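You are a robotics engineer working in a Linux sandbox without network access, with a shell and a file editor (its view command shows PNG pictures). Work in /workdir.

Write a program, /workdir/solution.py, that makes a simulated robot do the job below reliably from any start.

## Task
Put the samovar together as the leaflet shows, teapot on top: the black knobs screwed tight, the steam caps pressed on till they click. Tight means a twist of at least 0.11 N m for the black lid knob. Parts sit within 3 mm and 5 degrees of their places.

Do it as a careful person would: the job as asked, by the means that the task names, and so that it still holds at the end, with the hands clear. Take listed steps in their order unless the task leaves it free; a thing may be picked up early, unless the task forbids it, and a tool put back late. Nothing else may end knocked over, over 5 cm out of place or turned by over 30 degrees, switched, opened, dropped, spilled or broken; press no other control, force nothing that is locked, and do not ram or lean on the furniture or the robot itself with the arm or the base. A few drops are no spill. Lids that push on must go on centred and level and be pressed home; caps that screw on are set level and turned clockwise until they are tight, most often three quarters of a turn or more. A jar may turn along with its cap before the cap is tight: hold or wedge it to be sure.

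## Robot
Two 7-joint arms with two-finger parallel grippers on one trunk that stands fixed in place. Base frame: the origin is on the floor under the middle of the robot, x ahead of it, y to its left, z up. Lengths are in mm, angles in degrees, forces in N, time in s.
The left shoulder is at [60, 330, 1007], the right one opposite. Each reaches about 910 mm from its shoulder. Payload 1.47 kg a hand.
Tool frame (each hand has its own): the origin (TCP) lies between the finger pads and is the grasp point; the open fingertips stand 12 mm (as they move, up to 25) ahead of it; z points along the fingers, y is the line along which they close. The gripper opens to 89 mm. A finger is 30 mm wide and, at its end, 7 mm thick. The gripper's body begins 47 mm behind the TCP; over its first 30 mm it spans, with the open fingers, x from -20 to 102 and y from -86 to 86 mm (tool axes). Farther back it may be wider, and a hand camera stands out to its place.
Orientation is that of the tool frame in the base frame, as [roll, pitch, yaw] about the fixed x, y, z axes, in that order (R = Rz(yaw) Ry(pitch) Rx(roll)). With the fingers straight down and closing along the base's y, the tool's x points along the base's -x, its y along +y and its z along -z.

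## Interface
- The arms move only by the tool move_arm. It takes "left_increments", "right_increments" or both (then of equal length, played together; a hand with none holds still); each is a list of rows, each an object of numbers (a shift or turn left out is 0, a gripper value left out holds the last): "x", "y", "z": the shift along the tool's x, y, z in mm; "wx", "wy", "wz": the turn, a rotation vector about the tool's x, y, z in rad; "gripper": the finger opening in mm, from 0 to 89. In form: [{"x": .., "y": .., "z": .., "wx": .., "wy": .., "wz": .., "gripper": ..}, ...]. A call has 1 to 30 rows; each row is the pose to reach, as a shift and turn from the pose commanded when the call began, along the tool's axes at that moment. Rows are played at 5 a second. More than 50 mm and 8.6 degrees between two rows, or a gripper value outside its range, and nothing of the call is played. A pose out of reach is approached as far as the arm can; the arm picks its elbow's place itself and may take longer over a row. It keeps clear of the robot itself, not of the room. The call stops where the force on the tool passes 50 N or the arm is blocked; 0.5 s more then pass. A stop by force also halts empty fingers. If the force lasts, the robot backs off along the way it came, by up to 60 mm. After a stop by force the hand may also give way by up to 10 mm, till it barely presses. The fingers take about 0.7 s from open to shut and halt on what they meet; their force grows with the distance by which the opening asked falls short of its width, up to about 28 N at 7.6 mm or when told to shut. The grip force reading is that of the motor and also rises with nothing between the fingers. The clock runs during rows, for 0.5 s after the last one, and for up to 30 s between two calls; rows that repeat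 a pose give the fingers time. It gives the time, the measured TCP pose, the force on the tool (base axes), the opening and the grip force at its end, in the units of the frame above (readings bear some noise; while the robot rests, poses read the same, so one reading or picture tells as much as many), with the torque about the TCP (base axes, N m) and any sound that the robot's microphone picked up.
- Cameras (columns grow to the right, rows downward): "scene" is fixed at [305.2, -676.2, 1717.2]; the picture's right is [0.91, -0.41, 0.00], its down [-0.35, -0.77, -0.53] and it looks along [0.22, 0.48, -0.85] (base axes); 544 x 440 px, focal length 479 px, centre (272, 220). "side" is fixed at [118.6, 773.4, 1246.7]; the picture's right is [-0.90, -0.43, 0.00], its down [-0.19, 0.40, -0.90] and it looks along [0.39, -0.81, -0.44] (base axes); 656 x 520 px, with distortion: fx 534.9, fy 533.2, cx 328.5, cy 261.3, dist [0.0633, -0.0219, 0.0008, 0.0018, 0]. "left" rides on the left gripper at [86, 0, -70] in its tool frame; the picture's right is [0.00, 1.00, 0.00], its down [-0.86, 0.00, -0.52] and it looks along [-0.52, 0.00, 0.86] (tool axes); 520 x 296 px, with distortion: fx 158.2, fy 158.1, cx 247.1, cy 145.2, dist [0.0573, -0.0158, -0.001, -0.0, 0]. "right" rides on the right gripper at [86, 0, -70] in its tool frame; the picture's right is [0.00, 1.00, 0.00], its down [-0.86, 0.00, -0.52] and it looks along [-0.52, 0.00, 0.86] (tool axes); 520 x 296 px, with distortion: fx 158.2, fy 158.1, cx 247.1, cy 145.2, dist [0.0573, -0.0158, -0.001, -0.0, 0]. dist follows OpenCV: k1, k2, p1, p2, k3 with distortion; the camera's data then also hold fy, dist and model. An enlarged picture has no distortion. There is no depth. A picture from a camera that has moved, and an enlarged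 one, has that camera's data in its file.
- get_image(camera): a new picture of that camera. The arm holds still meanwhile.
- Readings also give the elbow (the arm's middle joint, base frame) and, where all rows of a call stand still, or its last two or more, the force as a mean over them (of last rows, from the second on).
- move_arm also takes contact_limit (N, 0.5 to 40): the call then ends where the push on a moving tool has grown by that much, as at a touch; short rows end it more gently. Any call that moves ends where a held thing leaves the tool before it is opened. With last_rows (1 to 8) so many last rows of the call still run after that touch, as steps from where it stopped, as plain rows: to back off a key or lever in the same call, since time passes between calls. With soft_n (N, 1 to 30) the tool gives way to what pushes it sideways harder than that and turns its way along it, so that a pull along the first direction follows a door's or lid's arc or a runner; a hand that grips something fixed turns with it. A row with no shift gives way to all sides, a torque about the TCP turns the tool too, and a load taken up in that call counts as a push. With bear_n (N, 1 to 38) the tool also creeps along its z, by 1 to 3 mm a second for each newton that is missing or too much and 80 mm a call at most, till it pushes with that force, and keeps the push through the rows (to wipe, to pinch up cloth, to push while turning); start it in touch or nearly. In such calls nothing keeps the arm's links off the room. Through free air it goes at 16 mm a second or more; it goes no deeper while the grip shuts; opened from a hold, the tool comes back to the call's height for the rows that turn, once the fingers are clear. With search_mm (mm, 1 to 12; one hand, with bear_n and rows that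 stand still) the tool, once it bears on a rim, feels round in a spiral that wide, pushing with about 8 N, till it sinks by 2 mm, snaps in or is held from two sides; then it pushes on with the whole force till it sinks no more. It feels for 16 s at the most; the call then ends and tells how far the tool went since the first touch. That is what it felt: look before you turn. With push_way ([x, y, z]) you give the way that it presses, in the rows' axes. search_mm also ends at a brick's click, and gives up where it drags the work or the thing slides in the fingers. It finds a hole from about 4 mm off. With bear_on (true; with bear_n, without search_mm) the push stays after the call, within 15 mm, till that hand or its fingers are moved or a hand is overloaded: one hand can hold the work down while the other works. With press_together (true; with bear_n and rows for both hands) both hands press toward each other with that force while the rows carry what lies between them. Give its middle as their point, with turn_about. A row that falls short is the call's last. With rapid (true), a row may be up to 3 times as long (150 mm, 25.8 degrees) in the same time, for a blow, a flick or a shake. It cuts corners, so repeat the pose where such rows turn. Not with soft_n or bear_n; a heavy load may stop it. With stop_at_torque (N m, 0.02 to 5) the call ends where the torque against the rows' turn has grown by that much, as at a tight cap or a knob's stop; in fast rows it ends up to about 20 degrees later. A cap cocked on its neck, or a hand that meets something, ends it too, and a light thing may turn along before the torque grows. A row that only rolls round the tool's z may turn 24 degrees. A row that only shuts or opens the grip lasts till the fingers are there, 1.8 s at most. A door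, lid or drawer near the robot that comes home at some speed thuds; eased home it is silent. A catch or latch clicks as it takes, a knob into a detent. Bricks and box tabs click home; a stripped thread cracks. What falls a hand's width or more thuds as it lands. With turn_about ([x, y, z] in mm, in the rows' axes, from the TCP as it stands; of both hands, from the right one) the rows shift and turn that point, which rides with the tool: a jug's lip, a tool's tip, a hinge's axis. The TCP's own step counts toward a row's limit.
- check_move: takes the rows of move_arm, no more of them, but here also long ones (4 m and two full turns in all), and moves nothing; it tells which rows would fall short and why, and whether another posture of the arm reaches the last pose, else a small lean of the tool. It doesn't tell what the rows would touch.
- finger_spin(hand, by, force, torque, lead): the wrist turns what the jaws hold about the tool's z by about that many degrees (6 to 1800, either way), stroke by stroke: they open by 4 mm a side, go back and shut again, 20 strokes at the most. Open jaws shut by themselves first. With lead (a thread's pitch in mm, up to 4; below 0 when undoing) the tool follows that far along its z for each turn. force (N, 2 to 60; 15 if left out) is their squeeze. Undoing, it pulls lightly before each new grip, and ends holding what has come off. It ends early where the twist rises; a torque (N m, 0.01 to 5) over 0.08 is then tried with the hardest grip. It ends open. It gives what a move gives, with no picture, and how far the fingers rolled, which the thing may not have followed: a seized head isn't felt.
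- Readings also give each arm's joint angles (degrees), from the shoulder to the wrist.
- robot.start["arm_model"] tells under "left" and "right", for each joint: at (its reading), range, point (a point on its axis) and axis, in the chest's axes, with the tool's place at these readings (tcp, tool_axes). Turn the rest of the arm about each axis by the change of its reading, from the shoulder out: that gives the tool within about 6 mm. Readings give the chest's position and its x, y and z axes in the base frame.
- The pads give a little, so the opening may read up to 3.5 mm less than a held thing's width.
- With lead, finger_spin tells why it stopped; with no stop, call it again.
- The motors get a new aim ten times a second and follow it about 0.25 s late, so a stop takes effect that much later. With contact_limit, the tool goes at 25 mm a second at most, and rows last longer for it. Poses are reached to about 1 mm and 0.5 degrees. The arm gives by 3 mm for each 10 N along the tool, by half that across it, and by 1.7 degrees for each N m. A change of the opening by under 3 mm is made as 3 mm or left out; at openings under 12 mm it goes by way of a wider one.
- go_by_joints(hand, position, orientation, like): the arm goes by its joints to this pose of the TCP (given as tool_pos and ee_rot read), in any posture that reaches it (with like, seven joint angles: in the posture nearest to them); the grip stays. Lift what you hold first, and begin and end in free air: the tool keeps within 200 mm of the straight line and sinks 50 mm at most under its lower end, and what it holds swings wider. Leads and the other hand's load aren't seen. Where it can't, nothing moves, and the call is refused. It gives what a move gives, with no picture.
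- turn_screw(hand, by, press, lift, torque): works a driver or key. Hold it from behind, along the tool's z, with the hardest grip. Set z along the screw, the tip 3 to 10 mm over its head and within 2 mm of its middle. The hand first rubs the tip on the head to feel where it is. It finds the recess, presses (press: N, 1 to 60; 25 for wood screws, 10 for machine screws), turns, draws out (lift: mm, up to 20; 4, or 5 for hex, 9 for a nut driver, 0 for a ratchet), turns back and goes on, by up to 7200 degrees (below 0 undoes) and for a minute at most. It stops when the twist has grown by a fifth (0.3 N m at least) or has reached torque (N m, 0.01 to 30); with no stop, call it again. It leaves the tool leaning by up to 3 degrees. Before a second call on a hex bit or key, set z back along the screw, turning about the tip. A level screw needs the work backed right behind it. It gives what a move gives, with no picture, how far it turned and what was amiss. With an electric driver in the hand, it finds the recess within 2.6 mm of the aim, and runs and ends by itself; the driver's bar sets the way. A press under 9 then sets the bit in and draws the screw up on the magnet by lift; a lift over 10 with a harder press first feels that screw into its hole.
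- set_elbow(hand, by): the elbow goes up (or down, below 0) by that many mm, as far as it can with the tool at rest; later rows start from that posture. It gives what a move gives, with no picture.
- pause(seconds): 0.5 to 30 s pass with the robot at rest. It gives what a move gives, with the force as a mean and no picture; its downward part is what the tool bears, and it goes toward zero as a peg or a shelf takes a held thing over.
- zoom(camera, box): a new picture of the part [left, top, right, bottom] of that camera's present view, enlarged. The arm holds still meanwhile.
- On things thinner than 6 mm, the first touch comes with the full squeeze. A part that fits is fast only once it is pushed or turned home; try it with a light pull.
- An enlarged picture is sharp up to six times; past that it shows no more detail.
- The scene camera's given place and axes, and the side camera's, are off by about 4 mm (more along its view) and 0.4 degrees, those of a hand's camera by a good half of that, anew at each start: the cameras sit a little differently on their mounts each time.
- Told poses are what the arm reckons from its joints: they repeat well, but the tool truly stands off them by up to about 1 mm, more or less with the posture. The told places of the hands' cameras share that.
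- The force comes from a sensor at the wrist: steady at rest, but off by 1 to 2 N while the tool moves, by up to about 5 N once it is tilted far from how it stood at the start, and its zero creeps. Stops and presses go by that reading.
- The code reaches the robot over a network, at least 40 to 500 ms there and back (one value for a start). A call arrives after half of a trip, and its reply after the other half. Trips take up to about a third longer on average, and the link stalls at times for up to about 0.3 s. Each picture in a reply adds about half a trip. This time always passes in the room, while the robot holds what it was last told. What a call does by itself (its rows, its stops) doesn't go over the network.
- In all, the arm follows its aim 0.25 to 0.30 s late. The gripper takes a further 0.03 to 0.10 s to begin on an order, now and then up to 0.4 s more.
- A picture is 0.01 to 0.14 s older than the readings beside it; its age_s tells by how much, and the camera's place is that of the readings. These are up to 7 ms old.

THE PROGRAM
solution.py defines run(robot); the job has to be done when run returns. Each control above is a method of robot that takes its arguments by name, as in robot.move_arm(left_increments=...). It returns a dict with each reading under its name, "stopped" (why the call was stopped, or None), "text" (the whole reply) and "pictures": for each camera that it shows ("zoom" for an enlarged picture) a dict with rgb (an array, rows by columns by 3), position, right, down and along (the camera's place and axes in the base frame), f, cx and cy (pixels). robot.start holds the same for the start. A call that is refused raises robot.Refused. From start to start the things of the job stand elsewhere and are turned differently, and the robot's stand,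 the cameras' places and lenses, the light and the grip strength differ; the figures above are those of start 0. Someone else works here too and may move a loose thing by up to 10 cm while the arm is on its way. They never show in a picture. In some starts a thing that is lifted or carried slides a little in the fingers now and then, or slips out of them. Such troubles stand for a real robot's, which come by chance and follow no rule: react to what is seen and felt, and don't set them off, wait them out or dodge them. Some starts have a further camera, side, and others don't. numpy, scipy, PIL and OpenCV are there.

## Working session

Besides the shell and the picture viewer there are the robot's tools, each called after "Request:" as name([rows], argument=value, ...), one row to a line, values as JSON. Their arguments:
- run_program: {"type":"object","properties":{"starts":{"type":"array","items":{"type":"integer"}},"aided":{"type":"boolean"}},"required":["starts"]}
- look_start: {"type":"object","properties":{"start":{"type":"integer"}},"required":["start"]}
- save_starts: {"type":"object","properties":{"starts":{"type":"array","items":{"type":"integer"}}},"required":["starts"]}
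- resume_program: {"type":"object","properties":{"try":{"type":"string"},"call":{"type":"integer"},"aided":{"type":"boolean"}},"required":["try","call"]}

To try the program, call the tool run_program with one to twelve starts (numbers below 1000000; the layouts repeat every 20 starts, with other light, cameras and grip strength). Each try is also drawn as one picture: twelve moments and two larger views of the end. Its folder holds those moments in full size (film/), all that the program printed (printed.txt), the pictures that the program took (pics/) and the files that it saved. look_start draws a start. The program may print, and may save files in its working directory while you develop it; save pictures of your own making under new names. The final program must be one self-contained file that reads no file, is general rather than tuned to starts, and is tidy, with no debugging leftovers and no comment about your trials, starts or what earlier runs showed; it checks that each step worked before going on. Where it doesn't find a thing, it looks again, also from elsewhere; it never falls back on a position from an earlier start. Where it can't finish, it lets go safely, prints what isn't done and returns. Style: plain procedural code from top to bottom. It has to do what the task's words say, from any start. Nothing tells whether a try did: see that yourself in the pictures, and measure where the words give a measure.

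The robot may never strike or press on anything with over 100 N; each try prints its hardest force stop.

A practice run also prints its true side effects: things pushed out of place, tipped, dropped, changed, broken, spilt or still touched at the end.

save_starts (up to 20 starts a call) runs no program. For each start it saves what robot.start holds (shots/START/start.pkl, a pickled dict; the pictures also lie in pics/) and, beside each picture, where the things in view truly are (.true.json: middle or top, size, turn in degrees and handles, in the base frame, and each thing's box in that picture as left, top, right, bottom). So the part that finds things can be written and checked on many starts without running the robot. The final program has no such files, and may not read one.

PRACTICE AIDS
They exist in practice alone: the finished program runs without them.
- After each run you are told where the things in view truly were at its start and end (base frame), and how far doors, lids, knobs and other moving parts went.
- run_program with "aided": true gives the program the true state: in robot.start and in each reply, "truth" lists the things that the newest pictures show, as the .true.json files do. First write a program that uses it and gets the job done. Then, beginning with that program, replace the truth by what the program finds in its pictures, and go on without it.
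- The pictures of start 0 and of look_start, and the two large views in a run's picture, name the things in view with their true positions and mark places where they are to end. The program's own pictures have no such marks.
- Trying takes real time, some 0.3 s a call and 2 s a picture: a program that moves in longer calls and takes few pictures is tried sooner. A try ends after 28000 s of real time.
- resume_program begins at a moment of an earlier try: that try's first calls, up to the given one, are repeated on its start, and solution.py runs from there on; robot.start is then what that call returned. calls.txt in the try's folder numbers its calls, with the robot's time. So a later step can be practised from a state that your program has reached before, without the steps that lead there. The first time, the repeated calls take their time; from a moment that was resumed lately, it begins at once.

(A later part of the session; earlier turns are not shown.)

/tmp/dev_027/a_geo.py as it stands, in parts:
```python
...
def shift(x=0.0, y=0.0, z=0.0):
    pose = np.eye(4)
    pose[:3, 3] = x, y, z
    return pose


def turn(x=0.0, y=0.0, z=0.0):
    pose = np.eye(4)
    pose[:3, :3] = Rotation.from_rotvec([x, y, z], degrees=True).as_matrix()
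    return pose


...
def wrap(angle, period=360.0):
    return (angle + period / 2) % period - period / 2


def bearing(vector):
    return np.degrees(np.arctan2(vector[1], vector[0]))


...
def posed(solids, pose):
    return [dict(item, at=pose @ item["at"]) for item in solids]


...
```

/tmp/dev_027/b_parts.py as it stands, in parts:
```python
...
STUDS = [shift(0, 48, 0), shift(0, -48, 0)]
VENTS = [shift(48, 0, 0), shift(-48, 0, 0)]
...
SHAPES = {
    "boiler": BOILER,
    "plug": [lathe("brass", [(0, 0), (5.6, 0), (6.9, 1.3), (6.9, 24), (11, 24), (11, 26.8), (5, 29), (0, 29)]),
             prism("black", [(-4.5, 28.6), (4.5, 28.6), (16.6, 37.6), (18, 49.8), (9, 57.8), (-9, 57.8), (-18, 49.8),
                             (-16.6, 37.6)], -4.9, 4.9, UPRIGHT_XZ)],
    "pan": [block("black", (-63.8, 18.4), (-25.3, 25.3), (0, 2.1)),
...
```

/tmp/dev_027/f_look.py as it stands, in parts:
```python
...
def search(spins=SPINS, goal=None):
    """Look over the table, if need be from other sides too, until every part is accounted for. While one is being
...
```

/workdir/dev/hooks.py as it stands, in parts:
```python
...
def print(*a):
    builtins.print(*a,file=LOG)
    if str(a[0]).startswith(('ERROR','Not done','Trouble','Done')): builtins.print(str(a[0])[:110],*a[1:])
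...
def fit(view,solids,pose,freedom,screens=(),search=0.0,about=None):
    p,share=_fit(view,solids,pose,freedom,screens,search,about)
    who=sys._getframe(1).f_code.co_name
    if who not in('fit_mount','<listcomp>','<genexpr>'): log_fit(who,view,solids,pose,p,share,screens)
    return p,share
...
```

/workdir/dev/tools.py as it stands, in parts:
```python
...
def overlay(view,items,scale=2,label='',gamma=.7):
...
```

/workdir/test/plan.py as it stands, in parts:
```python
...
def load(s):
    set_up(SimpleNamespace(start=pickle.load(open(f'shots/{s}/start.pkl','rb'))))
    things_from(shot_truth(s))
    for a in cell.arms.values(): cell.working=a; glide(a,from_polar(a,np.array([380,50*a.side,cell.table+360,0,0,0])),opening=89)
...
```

```bash
cd /workdir && cat dev/f_look.py && cat dev/load.py && cat dev/tools.py | head -60
```

```text
# ---------------------------------------------------------------- looking

SPINS = (0, 45, -45)
# Each view of the boiler: the turn from the arm's heading, the slant, the distance and the tool's tilt.
BOILER_VIEWS = ((-145, 50, 230, -30), (-100, 5, 200, 30), (-50, 35, 230, -20), (0, 0, 200, 35), (45, 10, 290, 0),
                (95, 45, 230, -25), (140, 0, 200, 25))


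def camera_pose(picture):
    pose = shift(*picture["position"])
    pose[:3, :3] = np.column_stack([picture["right"], picture["down"], picture["along"]])
    pose[:3, :3] = Rotation.from_matrix(pose[:3, :3]).as_matrix()
    return pose


def hand_solids(arm):
    return [block("grey", box[0:2], box[2:4], box[4:6], arm.pose) for box in hand_boxes(arm.opening)[:9]]


def zoomed(arm, box):
    picture = cell.robot.zoom(camera=arm.hand, box=[int(round(edge)) for edge in box])["pictures"]["zoom"]
    return dict(picture, arm=arm, tool=arm.pose, camera=arm.pose @ arm.mount, hand=hand_solids(arm))


def look_at(arm, points, margin=12.0):
    """An enlarged picture from a hand's camera that takes in the points."""
    whole = dict(arm.lens, camera=arm.pose @ arm.mount)
    pixels, depth = project(whole, points)
    size = np.array(whole["rgb"].shape[1::-1], float)
    border = margin * whole["f"] / max(np.median(depth), 50)
    low, high = (pixels.min(0) - border).clip(0, size), (pixels.max(0) + border).clip(0, size)
    half = size / 2 * np.clip(((high - low) / size).max(), 1 / 6, 0.9)
    middle = ((low + high) / 2).clip(half, size - half)
    return zoomed(arm, (*(middle - half), *(middle + half)))


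def screens(arm, *without):
    """What may stand between a hand's camera and the things that it looks at."""
    result = hand_solids(arm)
    for thing in others(*without):
        if not thing.missing:
            result += posed(SHAPES[thing.name], arm.pose @ arm.hold if thing is arm.load else thing.pose)
    return result


def viewpoint(point, azimuth, slant, distance, tilt=0.0):
    """The tool pose whose camera sees a point from an azimuth, slanted off the vertical."""
    eye = shift(*point) @ turn(z=azimuth) @ turn(y=slant) @ shift(z=distance)
    return shift(*eye[:3, 3]) @ downward(azimuth, tilt) @ shift(-86, 0, 70)


def cheapest(options, further, patience=5):
    """Of (cost, item) pairs the best one, once further(item) -> (cost, result) is added."""
    best = np.inf, None
    for cost, item in sorted(options, key=lambda option: option[0]):
        if cost >= best[0] or patience == 0:
            break
        more, result = further(item)
        patience -= more < np.inf
        if cost + more < best[0]:
            best = cost + more, result
    return best


def overlook(arm, point, height, spin, slant=0):
    """Bring a hand's camera to look down on a point, about as asked. Tells whether there was room for that."""
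    azimuth, balls, options = bearing(point - arm.shoulder) + spin, scenery(), []
    for rise, angle in product((0, 50, 100), range(-40, 36, 5)):
        pose = viewpoint(point, azimuth, angle, (height + rise) / np.cos(np.radians(angle)), 15 - angle)
        options.append((strain(arm, pose) + abs(abs(angle) - slant) / 6 + rise / 10, pose))
    pose = cheapest(options, lambda pose: (0 if free_gap(arm, pose, WIDEST, balls) > 20 else np.inf, pose))[1]
    if pose is not None:
        travel(arm, pose, WIDEST)
    return pose is not None


def survey(spin):
    """Pictures of the whole table from above; each hand takes its own half."""
    views = []
    for arm in sorted(cell.arms.values(), key=lambda arm: arm is not cell.working):
        for back, out in ((445, 150), (145, 150), (220, 450), (445, 450)):
            point = np.array([cell.top[1, 0] - back, cell.top[:, 1].mean() + arm.side * out, cell.table])
            if overlook(arm, point, 430, spin, 15 if spin else 0):
                views.append(zoomed(arm, (arm.lens["cx"] - 147, 0, arm.lens["cx"] + 147, 167)))
    return views


def accounted(*without):
    return [thing for thing in others(*without) if not thing.missing]


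def under_boiler(name, pose):
    return length((place(pose, CLOUDS[name].mean(0)) - cell.boiler.pose[:3, 3])[:2]) < 68


def look_for(thing, views, fallen=False):
    """Find a thing in the views and note its pose; what is fitted to the boiler has gone along with that."""
    riders = [other for other in others() if thing is cell.boiler and other.fitted and other is not thing]
    hints = [] if thing.missing else [thing.pose]
    pose = find(thing.name, views, accounted(thing, *riders), fallen and thing.name in PARTS, hints)
    thing.missing = pose is None or thing.name in PARTS and under_boiler(thing.name, pose)
    if not thing.missing:
        for rider in riders:
            rider.pose = pose @ inverse(thing.pose) @ rider.pose
        thing.pose = pose


def examine(thing, fallen):
    """Look at a part closely from two sides, to settle how it lies."""
    cloud = place(thing.pose, CLOUDS[thing.name])
    arm = cell.arms["left" if cloud[:, 1].mean() > 0 else "right"]
    views = [look_at(arm, cloud, 35) for spin in (-45, 45) if overlook(arm, cloud.mean(0), 200, spin, 30)]
    if views:
        look_for(thing, views, fallen)


def take_stock(views, fallen):
    """See whether the things on the table are where they were, and find those that are not."""
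    for thing in accounted():
        if thing is cell.boiler or not (thing.fitted or thing.seated):
            known = accounted(thing)
            thing.missing = not judge(scenes_of(views, known), thing.name, thing.pose, 3, known)[1]
    sought = [thing for thing in cell.things if thing.missing]
    for thing in sought:
        look_for(thing, views, fallen)
    for thing in sought:
        if not thing.missing and thing.name in PARTS and (fallen or thing.name in ("lid", "teapot")):
            examine(thing, fallen)


def look_aloft(thing, goal):
    """Look for a part on and in the samovar, from three sides; keep clear of where it may stick up."""
    middle = np.r_[cell.boiler.pose[:2, 3], max(goal.mouth[2], cell.table + 150)]
    arm, rim = cell.arms["left" if middle[1] > 0 else "right"], np.vstack([middle + ring(85, 0, 20), goal.mouth])
    last, thing.pose = thing.pose, drawn_out(goal, goal.pose, goal.entry)
    views = [look_at(arm, rim, 20) for spin in (0, -60, 60) if overlook(arm, middle, 190, spin, 25)]
    pose = find_aloft(thing.name, views, goal, accounted(thing)) if len(views) > 1 else None
    thing.pose, thing.missing = last if pose is None else pose, pose is None


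def lost():
    return [thing for thing in cell.things if thing.missing and thing.name in PARTS]


def search(spins=SPINS, goal=None):
    """Look over the table, if need be from other sides too, until every part is accounted for. While one is being
    brought to a goal on the samovar, look there as well."""
    views = []
    for spin in spins:
        views += survey(spin)
        take_stock(views, True)
        for thing in lost() if goal else ():
            look_aloft(thing, goal)
        if not lost():
            return


def calibrate(arm):
    """Look at the boiler from all sides to learn how the hand's camera sits, and where the boiler is."""
    boiler, views, balls = cell.boiler, [], scenery()
    middle = place(boiler.pose, [0, 0, 165])
    heading = bearing(middle - arm.shoulder)
    for offset in (0, 15):
        for spin, slant, distance, tilt in BOILER_VIEWS:
            poses = [viewpoint(middle, heading + spin + offset, slant - lack, distance, tilt * scale + lack)
                     for scale in (1, 0.6, 0.2) for lack in (0, 12, -12, 24, -24, 36)]
            poses = [pose for pose in poses if strain(arm, pose) < 30 and free_gap(arm, pose, WIDEST, balls) > 20]
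            if poses:
                travel(arm, poses[0], WIDEST)
                views.append(look_at(arm, place(boiler.pose, CLOUDS["boiler"][CLOUDS["boiler"][:, 2] > 60]), 5))
        correction, pose, share = fit_mount(views, boiler.pose)
        if len(views) > 4 and share > 0.66:
            break
    if share < 0.45:
        raise Trouble(f"the {arm.hand} camera did not get a good look at the boiler")
    arm.mount, boiler.pose, cell.table = arm.mount @ correction, pose, pose[2, 3]


def get_bearings():
    """Find the table, the leaflet and the boiler, set the cameras right by the boiler, then find the parts."""
    views = [dict(arm.lens, arm=arm, camera=camera_pose(arm.lens)) for arm in cell.arms.values()]
    for view in views:
        view["arm"].tint = table_tint([view])
    measure_table(views)
    park(cell.arms["right"])
    views = []
    for spin in SPINS:
        views += survey(spin)
        for arm in cell.arms.values():
            arm.tint = table_tint([view for view in views if view["arm"] is arm])
        measure_table(views)
        for thing in cell.leaflet, cell.boiler:
            look_for(thing, views)
        if len(accounted()) == 2:
            break
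    if cell.boiler.missing:
        raise Trouble("the boiler is not to be found")
    for arm in sorted(cell.arms.values(), key=lambda arm: arm is not cell.working):
        calibrate(arm)
    cell.leaflet.missing = True
    take_stock([dict(view, camera=view["tool"] @ view["arm"].mount) for view in views], False)
    if any(thing.missing for thing in cell.things):
        search(SPINS[1:])
import glob as _g
for _f in sorted(_g.glob('/workdir/dev/[a-y]_*.py'))+['/workdir/dev/tools.py']:
    exec(compile(open(_f).read(),_f,'exec'),globals())
import os, pickle, glob, json, time, sys
from PIL import Image, ImageDraw
np.set_printoptions(precision=2, suppress=True, linewidth=170)
DEBUG=0
def as_view(c):
    v=dict(c); T=np.eye(4); T[:3,:3]=np.column_stack([c['right'],c['down'],c['along']]); T[:3,3]=c['position']; v['camera']=T; return v
def overlay(view,items,scale=2,label='',gamma=.7):
    im=(255*(view['rgb']/255.)**gamma).astype(np.uint8)
    I=Image.fromarray(im).resize((int(im.shape[1]*scale),int(im.shape[0]*scale)),Image.BICUBIC); D=ImageDraw.Draw(I)
    for it in items:
        solids,pose=it[:2]; scr=it[2] if len(it)>2 else ()
        pts,px,n=edges_in_view(view,solids,pose,scr)
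        if not len(pts): continue
        o,w=match_edges(view,px,n,2.5)
        for p,oo,ww in zip((px+.5)*scale,o,w):
            D.ellipse([p[0]-.8,p[1]-.8,p[0]+.8,p[1]+.8],fill=(0,255,0) if abs(oo)<1.3 and ww>.5 else (255,0,0))
    D.text((3,2),label,fill=(255,255,0))
    return I
def sheet(ims,out='/workdir/pics/m.png',W=2000):
    x=y=h=0; pos=[]
    for i in ims:
        if x+i.width>W: x=0;y+=h;h=0
        pos.append((x,y)); x+=i.width+2; h=max(h,i.height+2)
    M=Image.new('RGB',(min(W,max(p[0]+i.width for p,i in zip(pos,ims))),y+h))
    for i,p in zip(ims,pos): M.paste(i,p)
    M.save(out)
NAMES={'ash pan':'pan','samovar tap plug':'plug','copper fire tube':'tube','charcoal basket':'basket','brass samovar lid':'lid','brass teapot crown':'crown','green teapot':'teapot','tea strainer':'strainer','green teapot lid':'teapot lid','black lid knob':'knob','copper steam cap':'cap','brass samovar boiler':'boiler','samovar leaflet':'leaflet'}
def rzmap(views,poses,solids,rr,zz,ppm=8,screens=()):
    """edge response of circles (r, z), over the views"""
    r=np.arange(rr[0],rr[1],1/ppm*2); z=np.arange(zz[1],zz[0],-1/ppm*2)
    R,Z=np.meshgrid(r,z); tot=np.zeros(R.shape); cnt=np.zeros(R.shape)
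    for v,T in zip(views,poses):
        for a in np.linspace(0,2*np.pi,40,endpoint=False):
            P=np.stack([R*np.cos(a),R*np.sin(a),Z],-1); px=project(v,place(T,P))[0]
            w=project(v,place(T,P+[-np.sin(a)*.2,np.cos(a)*.2,0]))[0]-px; n=w[...,::-1]*[1,-1]/np.linalg.norm(w,axis=-1,keepdims=True)
            s=edge_strength(v,px,n); ok=in_picture(v,px,2)
            tot+=ok*s/(s+12); cnt+=ok
    M=tot/np.maximum(cnt,cnt.max()*.5)
    pk=(M==ndimage.maximum_filter(M,7))&(M>M.max()*.45)
    peaks=sorted([(round(M[i,j],2),round(R[i,j],2),round(Z[i,j],2)) for i,j in zip(*np.nonzero(pk))],reverse=True)[:12]
    im=cv2.applyColorMap((255*M/M.max()).astype(np.uint8),cv2.COLORMAP_INFERNO)[...,::-1]
    I=Image.fromarray(cv2.resize(im,None,fx=2,fy=2)); D=ImageDraw.Draw(I,'RGBA')
    for a in range(int(rr[0])//10*10,int(rr[1]),10): x=(a-rr[0])*ppm; D.line([x,0,x,I.height],fill=(255,255,255,40)); D.text((x+1,I.height-12),str(a))
    for a in range(int(zz[0])//10*10,int(zz[1]),10): y=(zz[1]-a)*ppm; D.line([0,y,I.width,y],fill=(255,255,255,40)); D.text((1,y),str(a))
    for s in solids:
        if s['depth'] is None and np.allclose(s['at'][:2,3],0) and s['at'][2,2]>.99:
            D.polygon([((a-rr[0])*ppm+1,(zz[1]-b)*ppm+1) for a,b in s['outline']],outline=(0,255,255,160))
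    return I,[tuple(map(float,p)) for p in peaks]
YAW0={'lid':270,'teapot':180,'boiler':90}
def truth_pose(t):
    k=NAMES[t['name']]; yaw=t['yaw']+YAW0.get(k,0)
    if k=='boiler': return shift(t['centre'][0],t['centre'][1],t['foot_top_z'][0])@turn(z=yaw)@shift(36.7)
    if k=='leaflet': return shift(*t['centre'][:2],740)@turn(z=t['yaw']+90)@shift(-96.5)
    return shift(t['centre'][0],t['centre'][1],t['foot_top_z'][0])@turn(z=yaw)
def shot_truth(s):
    T={}
    for f in sorted(glob.glob(f'/workdir/shots/{s}/pics/*.true.json')):
        for t in json.load(open(f))['things']: T[(t['name'],tuple(t['centre']))]=t
    return list(T.values())
def things_from(truths):
```

```bash
cd /workdir && cat > test/lidturn.py <<'EOF'
exec(open('dev/load.py').read())
import re
out=[]
for run in sys.argv[1:]:
    V=pickle.load(open(run+'/views.pkl','rb')); log=open(run+'/log.txt').read()
    stepof={}; s=None
    for line in log.split('\n'):
        m=re.search(r'== state (\d+)',line)
        if m: s=int(m.group(1))
        m=re.match(r'\s+fit(\d+) ',line)
        if m: stepof[int(m.group(1))]=s
    st=pickle.load(open(run+'/state_5.pkl','rb'))[0]; yaw0=bearing(st['boiler'].pose[:3,0])
    line=[]
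    for n,who,label,view,pose,p,tool in V:
        if who!='sight' or label not in('knob','cap'): continue
        s=stepof[n]; view=dict(view)
        lid=shift(*p[:3,3])@shift(z=-15)@turn(z=yaw0)
        seats=[('knob',STUDS[0]),('knob',STUDS[1]),('cap',VENTS[0]),('cap',VENTS[1])]
        low=tool[2,3]-lid[2,3]<58 and label=='knob'
        on=seats[:s-5+low]
        solids=list(SHAPES['lid'])+[i for nm,at in on for i in posed(SHAPES[nm],at@shift(z=10.5))]
        cover=list(view['hand'])+posed(SHAPES['tube'],lid@shift(z=-98))+posed(SHAPES['basket'],lid@shift(z=-53))
        if not low: cover+=posed(SHAPES[label],lid@seats[s-5][1]@shift(z=10.5+(26 if label=='knob' else 24)))
        # body first, then what stands out
        t=time.time()
        body,bs=fit(view,solids[:1],lid,(2,2,1.5,0,0,0),cover+posed(solids[1:],lid),3)
        res=[fit(view,solids[1:],body@turn(z=a),(0.3,0.3,0.6,0,0,2),cover+posed(solids[:1],body),0,body) for a in(0,-2.5,2.5,-5,5)]
        f,fs=max(res,key=lambda r:r[1]); sp=wrap(bearing(f[:3,0])-yaw0)
        line.append(f"{n}{'L' if low else ''}s{s}:{sp:+.1f}({fs:.2f},{bs:.2f})")
        out.append((run,n,view,solids,f,cover,fs,sp))
    print(run[-8:],' '.join(line))
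pickle.dump([(r,n,overlay(v,[(s,f,c)],1,f'{r[-8:]} {n} {sp:+.1f} {fs:.2f}'),fs) for r,n,v,s,f,c,fs,sp in out],open('/tmp/lidturn.pkl','wb'))
EOF
OMP_NUM_THREADS=1 python test/lidturn.py runs/029* 2>&1 | cut -c1-700
```

```text
start104 36s5:+0.2(0.65,0.76) 38Ls5:-1.9(0.82,0.74) 39Ls5:+1.0(0.85,0.73) 43s6:+1.1(0.71,0.77) 45Ls6:-2.2(0.76,0.74) 46Ls6:-0.9(0.76,0.73) 50s7:-1.1(0.71,0.77) 53s7:-1.1(0.75,0.78) 58s8:-1.1(0.74,0.79) 61s8:-1.2(0.75,0.77) 64s8:-1.1(0.72,0.81) 67s8:-0.8(0.74,0.75) 72s8:-0.7(0.75,0.80) 75s8:-0.6(0.76,0.78) 78s8:-0.7(0.77,0.77) 81s8:-0.6(0.76,0.81) 84s8:-0.6(0.75,0.71) 87s8:-0.6(0.77,0.71) 126s8:+0.0(0.72,0.68)
start105 36s5:+0.3(0.78,0.64) 38Ls5:-2.8(0.22,0.79) 39Ls5:-0.5(0.17,0.77) 43s6:+0.8(0.25,0.69) 45Ls6:-2.5(0.85,0.77) 46Ls6:+1.1(0.86,0.78) 50s7:+0.9(0.77,0.76) 55s8:+2.3(0.35,0.87)
start109 75s5:+0.0(0.65,0.85) 77Ls5:-1.5(0.80,0.81) 78Ls5:+1.1(0.78,0.81) 109s6:+1.1(0.66,0.76) 111Ls6:-1.3(0.70,0.65) 112Ls6:+0.3(0.69,0.64) 121s7:+0.2(0.96,0.95) 131s8:+0.0(0.71,0.75)
start111 42s5:+0.0(0.63,0.76) 44Ls5:-3.7(0.83,0.79) 45Ls5:+1.1(0.84,0.80) 46Ls5:-0.7(0.81,0.78) 50s6:-0.7(0.87,0.79) 52Ls6:-2.5(0.81,0.80) 53Ls6:+0.6(0.83,0.82) 57s7:+0.6(0.73,0.78) 60s7:+0.4(0.72,0.79) 63s7:+0.3(0.72,0.77) 68s8:-0.0(0.79,0.77) 71s8:+0.3(0.77,0.79)
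_start92 38s5:-0.2(0.68,0.87) 40Ls5:-3.3(0.65,0.74) 41Ls5:+0.9(0.68,0.76) 45s6:+0.9(0.69,0.86) 47Ls6:-1.7(0.76,0.74) 48Ls6:+0.1(0.74,0.76) 52s7:+0.0(0.70,0.80) 57s8:+0.1(0.75,0.79)
_start93 38s5:-0.1(0.66,0.78) 40Ls5:-2.4(0.87,0.78) 41Ls5:+0.0(0.86,0.82) 45s6:+0.2(0.69,0.80) 47Ls6:-2.0(0.71,0.74) 48Ls6:+0.1(0.71,0.71) 52s7:+0.0(0.54,0.82) 57s8:-0.5(0.75,0.76)
_start94 39s5:-0.1(0.64,0.84) 41Ls5:-2.0(0.82,0.80) 42Ls5:+0.2(0.81,0.81) 46s6:+0.2(0.68,0.84) 49s6:+0.3(0.66,0.83) 51Ls6:-2.6(0.77,0.82) 52Ls6:+0.3(0.83,0.80) 53Ls6:+3.1(0.82,0.83) 54Ls6:+0.3(0.84,0.80) 58s7:-2.3(0.95,0.96) 66s8:-2.9(0.71,0.76) 69s8:-2.9(0.74,0.74) 72s8:-2.9(0.76,0.72) 75s8:-2.7(0.77,0.74) 78s8:-2.9(0.77,0.73) 81s8:-2.8(0.76,0.74) 84s8:-1.6(0.70,0.77) 87s8:-2.8(0.74,0.75) 90s8:-1.9(0.71,0.73) 93s8:-2.9(0.75,0.72) 100s8:-2.9(0.74,0.72)
_start95 60s5:-0.2(0.62,0.75) 62Ls5:-3.0(0.76,0.69) 63Ls5:+0.8(0.77,0.69) 67s6:+0.9(0.72,0.85) 69Ls6:-0.7(0.70,0.79) 73s7:-1.0(0.55,0.76) 78s8:-0.8(0.69,0.72)
_start96 40s5:-0.1(0.60,0.86) 42Ls5:-2.2(0.76,0.84) 43Ls5:-0.1(0.79,0.84) 47s6:+0.1(0.74,0.81) 49Ls6:-1.9(0.92,0.77) 50Ls6:+0.6(0.87,0.79) 54s7:+1.2(0.81,0.96) 59s8:+0.6(0.75,0.71)
_start97 36s5:-0.1(0.71,0.80) 38Ls5:-1.0(0.49,0.74) 39Ls5:+1.2(0.50,0.74) 40Ls5:-0.7(0.52,0.74) 44s6:+0.4(0.26,0.82) 46Ls6:-2.3(0.69,0.75) 47Ls6:+0.6(0.70,0.76) 51s7:+0.5(0.74,0.75) 56s8:-0.0(0.49,0.65) 59s8:+0.3(0.44,0.66) 62s8:+0.4(0.50,0.68) 65s8:+0.5(0.48,0.66)
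_start98 36s5:-0.2(0.65,0.82) 38Ls5:-3.8(0.73,0.79) 39Ls5:-0.0(0.71,0.81) 43s6:-0.1(0.71,0.80) 45Ls6:-3.4(0.89,0.88) 46Ls6:-0.4(0.91,0.85) 50s7:-0.4(0.76,0.83) 55s8:+0.0(0.77,0.74)
_start99 39s5:-0.4(0.80,0.64) 41Ls5:+6.1(0.22,0.76) 42Ls5:-2.5(0.15,0.75) 46s6:+0.4(0.26,0.68) 48Ls6:-1.7(0.89,0.82) 49Ls6:+0.7(0.90,0.84) 53s7:+0.7(0.79,0.69) 56s7:+1.0(0.78,0.71) 61s8:+1.6(0.48,0.74)
```

```bash
cd /workdir && for s in 111 97 99 104; do echo == $s; sed -n '/== state 7/,/== state 9/p' runs/029_start$s/log.txt | grep -v "caught" | grep "sight\|contact_limit': [428]\|seen_pose\|STEP\|check_hold" | cut -c1-150 | head -34; done
```

```text
== 111
STEP cap final  left [534.5 130.3 769.5 | az 4.0 lean 8.0] [498.1 -56.7 948.0 | az 1.4 lean 8.0] [-90. -29. 121.  86.  33.  77. -79.] real 1085
  fit56 #396 check_hold cap share 0.73 d[-0.6  -0.04 -0.14 -0.18  0.2  -0.14] -> [529.8 130.7 784.5 | az 4.0 lean 0.2]
  fit57 #398 sight cap share 0.65 d[-0.48 -0.63 -0.15  0.    0.   -1.21] -> [446.5 -58.6 922.5 | az -1.2 lean 0.0]
  fit58 #399 check_hold cap share 0.63 d[ 0.21 -0.05  0.26  0.01  0.08  0.01] -> [495.2 -57.5 942.1 | az 1.4 lean 0.2]
    #402 t871 move_arm left n3 {'contact_limit': 4} p[498.1, -58.4, 955.3] F[-0.3, 0.4, -0.3] T[0.01, -0.03, -0.01] o15.6 g27.9 stopped in row 2 (left
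  fit59 #405 check_hold cap share 0.68 d[-0.04  0.01 -0.    0.04  0.25  0.04] -> [494.9 -58.5 925.5 | az 0.5 lean 0.3]
  fit60 #410 sight cap share 0.65 d[ 0.15 -0.1   0.03  0.    0.   -0.19] -> [446.7 -58.7 922.7 | az -0.2 lean 0.0]
  fit61 #411 check_hold cap share 0.64 d[0.11 0.03 0.13 0.05 0.17 0.04] -> [494.6 -58.5 942.7 | az 0.5 lean 0.5]
    #414 t886 move_arm left n3 {'contact_limit': 4} p[497.6, -58.4, 955.2] F[-0.2, 0.7, -0.2] T[-0.03, -0.04, 0.0] o15.6 g27.7 stopped in row 3 (left 
  fit62 #417 check_hold cap share 0.65 d[-0.04  0.   -0.07  0.06 -0.21  0.05] -> [494.6 -58.8 925.3 | az 0.0 lean 0.3]
  fit63 #422 sight cap share 0.65 d[ 0.13  0.2  -0.15  0.    0.   -0.1 ] -> [446.8 -58.5 922.5 | az -0.1 lean 0.0]
  fit64 #423 check_hold cap share 0.64 d[ 0.01  0.    0.05 -0.01  0.23 -0.01] -> [494.5 -59.1 942.2 | az 0.0 lean 0.3]
    #426 t902 move_arm left n3 {'contact_limit': 4} p[497.5, -57.9, 949.9] F[0.0, 0.0, 0.5] T[0.01, -0.04, -0.01] o15.6 g28.1 stopped in row 3 (left h
    #429 t907 move_arm left n8 {'contact_limit': 24} p[497.2, -57.8, 948.7] F[-6.5, 6.4, 14.7] T[0.14, 0.16, 0.0] o15.6 g28.1  {'heard': 'snap'}
  fit65 #433 seen_pose cap share 0.71 d[-0.26  0.63  0.42 -0.03  0.07 -0.  ] -> [494.5 -57.9 918.6 | az -0.1 lean 0.1]
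STEP cap final  left [215.4 -153.4 770.8 | az -19.0 lean 16.0] [397.4 -58.4 949.3 | az 179.9 lean 16.0] [ 17.  32.  32.  73. -11.  85.  47.] real 1168
  fit67 #441 check_hold cap share 0.75 d[ 0.16 -0.1   0.23 -0.02  0.08 -0.06] -> [214.0 -151.7 784.2 | az -19.1 lean 0.1]
  fit68 #444 sight cap share 0.63 d[ 1.39 -0.19  1.04  0.    0.    0.8 ] -> [448.2 -58.7 923.7 | az 0.8 lean 0.0]
  fit69 #445 check_hold cap share 0.70 d[-0.05  0.01  0.1   0.07 -0.44 -0.08] -> [399.4 -58.7 943.0 | az -179.9 lean 0.9]
    #448 t944 move_arm left n3 {'contact_limit': 4} p[399.2, -58.9, 958.1] F[-0.1, 0.3, -0.1] T[-0.02, -0.02, -0.02] o15.6 g27.5 stopped in row 3 (lef
  fit70 #451 check_hold cap share 0.67 d[ 0.15  0.03 -0.16  0.11  0.21 -0.13] -> [400.7 -59.0 926.6 | az -179.6 lean 0.1]
  fit71 #456 sight cap share 0.63 d[-0.21 -0.14  0.88  0.    0.    0.29] -> [448.0 -58.8 923.5 | az 0.3 lean 0.0]
  fit72 #457 check_hold cap share 0.72 d[-0.1   0.01  0.1   0.05 -0.24 -0.06] -> [400.2 -59.4 943.8 | az -179.7 lean 0.2]
    #460 t959 move_arm left n3 {'contact_limit': 4} p[399.0, -60.0, 957.4] F[-0.4, 0.4, 0.2] T[0.02, 0.01, -0.01] o15.6 g27.2 stopped in row 3 (left h
    #463 t965 move_arm left n12 {'contact_limit': 24} p[397.9, -60.1, 950.8] F[-6.4, 7.9, 19.7] T[0.13, 0.13, -0.01] o15.6 g27.5  {'heard': 'snap'}
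  fit73 #467 seen_pose cap share 0.76 d[-1.03 -0.22  0.82  0.04 -0.13 -0.  ] -> [399.0 -59.9 918.9 | az -179.0 lean 0.1]
== 97
STEP cap final  left [523.0 339.5 769.3 | az 8.0 lean 8.0] [392.5 40.4 947.8 | az -179.8 lean 8.0] [  5. -16.  11. 134.  40.  57.  88.] real 1451
  fit50 #641 check_hold cap share 0.73 d[-0.52 -0.08  0.16  0.01 -0.18 -0.01] -> [519.2 338.3 785.0 | az 8.0 lean 0.2]
  fit51 #644 sight cap share 0.68 d[-0.12  0.15 -0.14  0.    0.   -0.09] -> [443.5 40.7 922.2 | az -0.1 lean 0.0]
  fit52 #645 check_hold cap share 0.64 d[-0.18  0.04  0.2  -0.1  -0.15  0.09] -> [395.0 40.3 941.6 | az 180.0 lean 0.1]
    #648 t1105 move_arm left n3 {'contact_limit': 4} p[391.9, 40.5, 948.9] F[0.9, 0.0, 1.0] T[-0.08, -0.03, -0.01] o16.0 g28.4 stopped in row 3 (left 
    #651 t1110 move_arm left n8 {'contact_limit': 24} p[392.8, 40.4, 947.7] F[-4.2, 5.3, 17.4] T[0.06, -0.01, 0.03] o16.0 g28.0  {'heard': 'snap'}
  fit53 #655 seen_pose cap share 0.78 d[ 0.52 -0.1   0.86  0.1  -0.14 -0.  ] -> [396.0 40.5 918.7 | az -179.9 lean 0.2]
STEP cap final  right [232.9 68.9 769.3 | az 30.0 lean 8.0] [494.6 40.8 947.8 | az 0.1 lean 8.0] [-45. -18.  -4. 114.  -1.  85.   1.] real 1493
  fit55 #665 check_hold cap share 0.68 d[-0.03 -0.09  0.21 -0.14  0.09 -0.07] -> [230.1 64.7 784.7 | az 29.8 lean 0.3]
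  fit56 #668 sight cap share 0.56 d[ 0.33 -0.26 -0.5   0.    0.    1.29] -> [443.8 40.4 921.9 | az 1.3 lean 0.0]
  fit57 #669 check_hold cap share 0.68 d[ 0.37 -0.04  0.19  0.02 -0.53  0.02] -> [491.7 40.3 942.9 | az 0.0 lean 0.7]
    #672 t1155 move_arm right n3 {'contact_limit': 4} p[494.0, 41.9, 955.1] F[-0.7, -0.4, 0.4] T[0.09, -0.09, -0.01] o15.7 g27.7 stopped in row 2 (rig
  fit58 #675 check_hold cap share 0.71 d[-0.06  0.06 -0.17 -0.03 -0.36 -0.03] -> [492.1 41.5 925.4 | az 1.2 lean 0.4]
  fit59 #680 sight cap share 0.54 d[ 0.27  0.25 -0.64  0.    0.    0.53] -> [444.1 40.7 921.7 | az 0.5 lean 0.0]
  fit60 #681 check_hold cap share 0.71 d[ 0.02  0.04  0.11 -0.04  0.38 -0.03] -> [491.9 41.4 941.0 | az 1.2 lean 0.1]
    #684 t1169 move_arm right n3 {'contact_limit': 4} p[494.9, 42.5, 955.0] F[0.1, -0.9, 0.0] T[0.02, 0.01, 0.01] o15.7 g27.9 stopped in row 2 (right 
  fit61 #687 check_hold cap share 0.68 d[-0.05 -0.03 -0.13  0.03 -0.32  0.02] -> [491.7 42.7 925.7 | az 2.0 lean 0.2]
  fit62 #692 sight cap share 0.56 d[ 0.03  0.16 -0.29  0.    0.    0.  ] -> [444.1 40.8 922.1 | az 0.0 lean 0.0]
  fit63 #693 check_hold cap share 0.69 d[0.12 0.04 0.21 0.01 0.29 0.02] -> [491.6 42.7 941.4 | az 2.0 lean 0.4]
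    #696 t1183 move_arm right n3 {'contact_limit': 4} p[494.9, 43.7, 955.9] F[-0.5, 0.3, 0.7] T[0.01, -0.08, 0.01] o15.7 g27.5 stopped in row 2 (right
  fit64 #699 check_hold cap share 0.69 d[-0.38  0.03 -0.28 -0.06 -0.01 -0.05] -> [491.8 43.6 926.2 | az 2.0 lean 0.2]
  fit65 #704 sight cap share 0.57 d[ 0.02 -0.15 -0.32  0.    0.   -0.03] -> [444.1 40.7 922.1 | az -0.0 lean 0.0]
  fit66 #705 check_hold cap share 0.70 d[ 0.45 -0.1   0.42 -0.04  0.02 -0.03] -> [492.0 43.1 941.6 | az 1.9 lean 0.2]
    #708 t1198 move_arm right n3 {'contact_limit': 4} p[495.1, 41.6, 949.0] F[-0.2, 0.3, 1.0] T[0.0, -0.06, 0.01] o15.7 g27.9 stopped in row 3 (right 
    #711 t1203 move_arm right n8 {'contact_limit': 24} p[495.4, 41.4, 948.2] F[-3.5, -5.1, 16.9] T[-0.19, 0.05, 0.05] o15.7 g27.6  {'heard': 'snap'}
  fit67 #715 seen_pose cap share 0.72 d[-0.51 -1.64  0.21  0.11  0.24  0.  ] -> [491.6 40.6 918.1 | az 1.9 lean 0.3]
== 99
STEP cap final  left [540.6 305.2 770.0 | az -8.0 lean 8.0] [492.5 38.3 948.5 | az -164.1 lean 8.0] [ 30.  12.  -4.  97.   1.  71. 135.] real 1014
  fit52 #387 check_hold cap share 0.76 d[-0.21  0.08 -0.03 -0.13 -0.06 -0.1 ] -> [536.4 305.5 784.9 | az -8.1 lean 0.1]
  fit53 #390 sight cap share 0.71 d[ 0.2  -0.49  0.04  0.    0.    1.31] -> [543.7 39.5 923.1 | az 1.3 lean 0.0]
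  fit54 #391 check_hold cap share 0.78 d[-0.41 -0.15  0.4   0.   -0.19  0.04] -> [495.6 38.7 942.9 | az -164.1 lean 0.2]
    #394 t780 move_arm left n3 {'contact_limit': 4} p[493.6, 36.2, 955.5] F[0.2, -0.3, -0.1] T[0.04, 0.01, 0.0] o16.0 g21.5 stopped in row 3 (left han
  fit55 #397 check_hold cap share 0.72 d[ 0.12  0.13 -0.04  0.08  0.44 -0.19] -> [496.6 37.2 926.4 | az -162.9 lean 0.4]
  fit56 #402 sight cap share 0.72 d[ 0.35 -0.18  0.03  0.    0.    0.34] -> [544.0 39.3 923.1 | az 0.3 lean 0.0]
  fit57 #403 check_hold cap share 0.75 d[-0.08 -0.03  0.1   0.22 -0.03 -0.18] -> [495.7 38.0 942.8 | az -163.1 lean 0.5]
    #406 t793 move_arm left n3 {'contact_limit': 4} p[493.6, 36.9, 953.7] F[0.5, -0.1, -1.7] T[0.04, 0.02, 0.01] o16.0 g21.8 stopped in row 3 (left ha
  fit58 #415 seen_pose cap share 0.80 d[ 0.42  0.42  0.49  0.06 -0.03 -0.  ] -> [496.5 37.5 919.1 | az -162.4 lean 0.1]
STEP cap final  left [342.7 3.7 768.1 | az 60.0 lean 0.0] [592.0 41.5 946.6 | az 2.6 lean 0.0] [  19.    5.   19.  108.   -9.   63. -120.] real 1075
  fit60 #423 check_hold cap share 0.76 d[-0.47 -0.72 -0.15 -0.16  0.03 -0.  ] -> [341.4 2.0 785.1 | az 60.0 lean 0.2]
  fit61 #425 sight cap share 0.72 d[ 0.41 -0.08 -0.08  0.    0.   -0.97] -> [544.5 39.2 923.0 | az -1.0 lean 0.0]
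  fit62 #426 check_hold cap share 0.63 d[0.18 0.02 0.18 0.04 0.06 0.  ] -> [592.7 41.6 943.1 | az 2.8 lean 0.1]
    #429 t833 move_arm left n3 {'contact_limit': 4} p[592.7, 40.4, 952.3] F[0.2, -0.2, -0.2] T[0.03, 0.03, -0.01] o16.0 g22.0 stopped in row 3 (left h
    #432 t838 move_arm left n10 {'contact_limit': 24} p[593.4, 40.0, 946.4] F[-3.6, 1.9, 10.7] T[0.12, 0.14, 0.03] o15.6 g22.3  {'heard': 'snap'}
  fit63 #436 seen_pose cap share 0.76 d[ 0.15 -0.73  0.61  0.21  0.06  0.  ] -> [592.6 39.8 919.2 | az 1.6 lean 0.2]
== 104
STEP cap final  left [342.1 142.8 769.9 | az -64.0 lean 8.0] [597.3 91.2 948.4 | az 0.2 lean 8.0] [ -5.  23.  45.  88. -16.  76. -79.] real 950
  fit49 #363 check_hold cap share 0.73 d[-0.47  0.76  0.04  0.44  0.15  0.05] -> [340.1 145.4 785.4 | az -63.9 lean 0.5]
  fit50 #366 sight cap share 0.63 d[-0.18 -1.4  -0.34  0.    0.   -2.16] -> [546.0 89.7 922.7 | az -2.2 lean 0.0]
  fit51 #367 check_hold cap share 0.67 d[ 0.42  0.05  0.41  0.03 -0.41  0.03] -> [595.0 91.4 943.1 | az 0.1 lean 0.4]
    #370 t709 move_arm left n3 {'contact_limit': 4} p[597.3, 87.6, 955.6] F[0.1, 0.7, 0.5] T[-0.01, 0.03, -0.01] o16.1 g27.6 stopped in row 3 (left ha
  fit52 #373 check_hold cap share 0.67 d[-0.03 -0.   -0.12  0.04 -0.25  0.04] -> [594.1 87.5 926.3 | az -1.8 lean 0.3]
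  fit53 #378 sight cap share 0.62 d[ 0.06  0.2  -0.24  0.    0.    1.37] -> [546.1 89.9 922.8 | az 1.4 lean 0.0]
  fit54 #379 check_hold cap share 0.68 d[ 0.06  0.01  0.1  -0.01  0.16 -0.01] -> [594.0 88.4 942.8 | az -1.8 lean 0.2]
    #382 t720 move_arm left n3 {'contact_limit': 4} p[597.6, 89.6, 954.8] F[-0.1, 0.3, 0.2] T[-0.02, 0.03, -0.01] o16.1 g28.3 stopped in row 3 (left h
    #385 t725 move_arm left n11 {'contact_limit': 24} p[597.2, 89.6, 948.6] F[-5.4, 3.5, 15.7] T[0.08, 0.17, 0.01] o16.1 g27.4  {'heard': 'snap'}
  fit55 #389 seen_pose cap share 0.69 d[-0.37  0.19  0.24  0.15  0.07 -0.  ] -> [593.7 89.5 918.8 | az -0.6 lean 0.2]
STEP cap final  left [328.2 434.8 771.3 | az 19.0 lean 16.0] [496.7 90.4 949.8 | az 179.4 lean 16.0] [ -0.  37.  38.  66. -18.  90.  33.] real 1010
  fit57 #397 check_hold cap share 0.72 d[ 0.43  0.06  0.58 -0.1   0.49  0.08] -> [326.1 433.5 786.3 | az 19.1 lean 0.5]
  fit58 #400 sight cap share 0.58 d[ 0.23  0.08 -0.44  0.    0.    3.04] -> [546.3 90.0 922.6 | az 3.0 lean 0.0]
  fit59 #401 check_hold cap share 0.66 d[-0.29  0.    0.1   0.1   0.37 -0.11] -> [497.0 90.4 942.6 | az 179.2 lean 0.4]
    #404 t760 move_arm left n3 {'contact_limit': 4} p[497.4, 88.6, 957.1] F[0.0, 0.3, 0.5] T[0.0, 0.07, 0.0] o16.1 g27.6 stopped in row 2 (left hand):
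  fit60 #407 check_hold cap share 0.59 d[ 0.36 -0.   -0.32 -0.05  0.29  0.05] -> [498.8 88.7 926.6 | az -177.6 lean 0.3]
  fit61 #412 sight cap share 0.57 d[ 1.41  0.61 -0.22  0.    0.   -2.51] -> [547.7 90.6 922.8 | az -2.5 lean 0.0]
  fit62 #413 check_hold cap share 0.68 d[ 0.04  0.01  0.02  0.06 -0.11 -0.07] -> [498.9 88.1 942.3 | az -177.7 lean 0.3]
    #416 t771 move_arm left n3 {'contact_limit': 4} p[498.9, 90.0, 956.4] F[0.1, 0.3, 0.3] T[-0.05, 0.05, -0.02] o16.1 g28.2 stopped in row 2 (left ha
  fit63 #419 check_hold cap share 0.63 d[-0.58  0.04  0.11 -0.08  3.98  0.12] -> [499.4 90.1 925.9 | az -180.0 lean 4.1]
  fit64 #424 sight cap share 0.57 d[-1.19 -0.53 -0.64  0.    0.    2.64] -> [546.5 90.0 922.4 | az 2.6 lean 0.0]
  fit65 #425 check_hold cap share 0.68 d[-0.18 -0.02  0.17  0.24 -0.06 -0.36] -> [499.6 90.0 942.1 | az 179.7 lean 4.1]
    #428 t782 move_arm left n3 {'contact_limit': 4} p[496.5, 89.5, 955.4] F[0.1, 0.2, 0.1] T[-0.04, 0.04, -0.02] o16.1 g27.7 stopped in row 3 (left ha
  fit66 #431 check_hold cap share 0.58 d[-0.39  0.05  0.11 -0.06  3.05 -0.12] -> [498.3 89.4 925.3 | az -177.8 lean 3.2]
  fit67 #436 sight cap share 0.59 d[ 0.86  0.38 -0.15  0.    0.   -2.41] -> [547.4 90.4 922.9 | az -2.4 lean 0.0]
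  fit68 #437 check_hold cap share 0.64 d[-0.17 -0.    0.11  0.26  1.3  -0.46] -> [497.5 88.8 942.2 | az -178.2 lean 4.5]
    #440 t794 move_arm left n3 {'contact_limit': 4} p[495.1, 89.2, 955.6] F[0.0, 0.2, 0.1] T[-0.04, 0.04, -0.04] o16.1 g28.1 stopped in row 3 (left ha
  fit69 #443 check_hold cap share 0.50 d[ 0.28  0.07 -0.17 -0.28  3.17  0.27] -> [499.6 89.3 925.6 | az -179.5 lean 3.3]
  fit70 #443 check_hold cap share 0.50 d[ 0.3   0.07 -0.18 -0.22  3.14  0.19] -> [499.7 89.3 925.6 | az -179.6 lean 3.2]
  fit71 #443 check_hold cap share 0.60 d[ 0.67  0.09 -0.12  0.09 -0.41 -0.12] -> [498.9 89.3 925.8 | az -180.0 lean 7.7]
  fit72 #448 sight cap share 0.63 d[-0.99 -0.71 -0.41  0.    0.    3.12] -> [546.4 89.7 922.6 | az 3.1 lean 0.0]
  fit73 #449 check_hold cap share 0.62 d[ 0.   -0.    0.06  0.3  -0.46 -0.41] -> [498.9 89.2 942.7 | az 179.7 lean 7.3]
    #452 t806 move_arm left n3 {'contact_limit': 4} p[492.1, 86.2, 956.2] F[-0.3, 0.2, 0.4] T[-0.04, -0.01, -0.03] o16.1 g28.1 stopped in row 2 (left 
```

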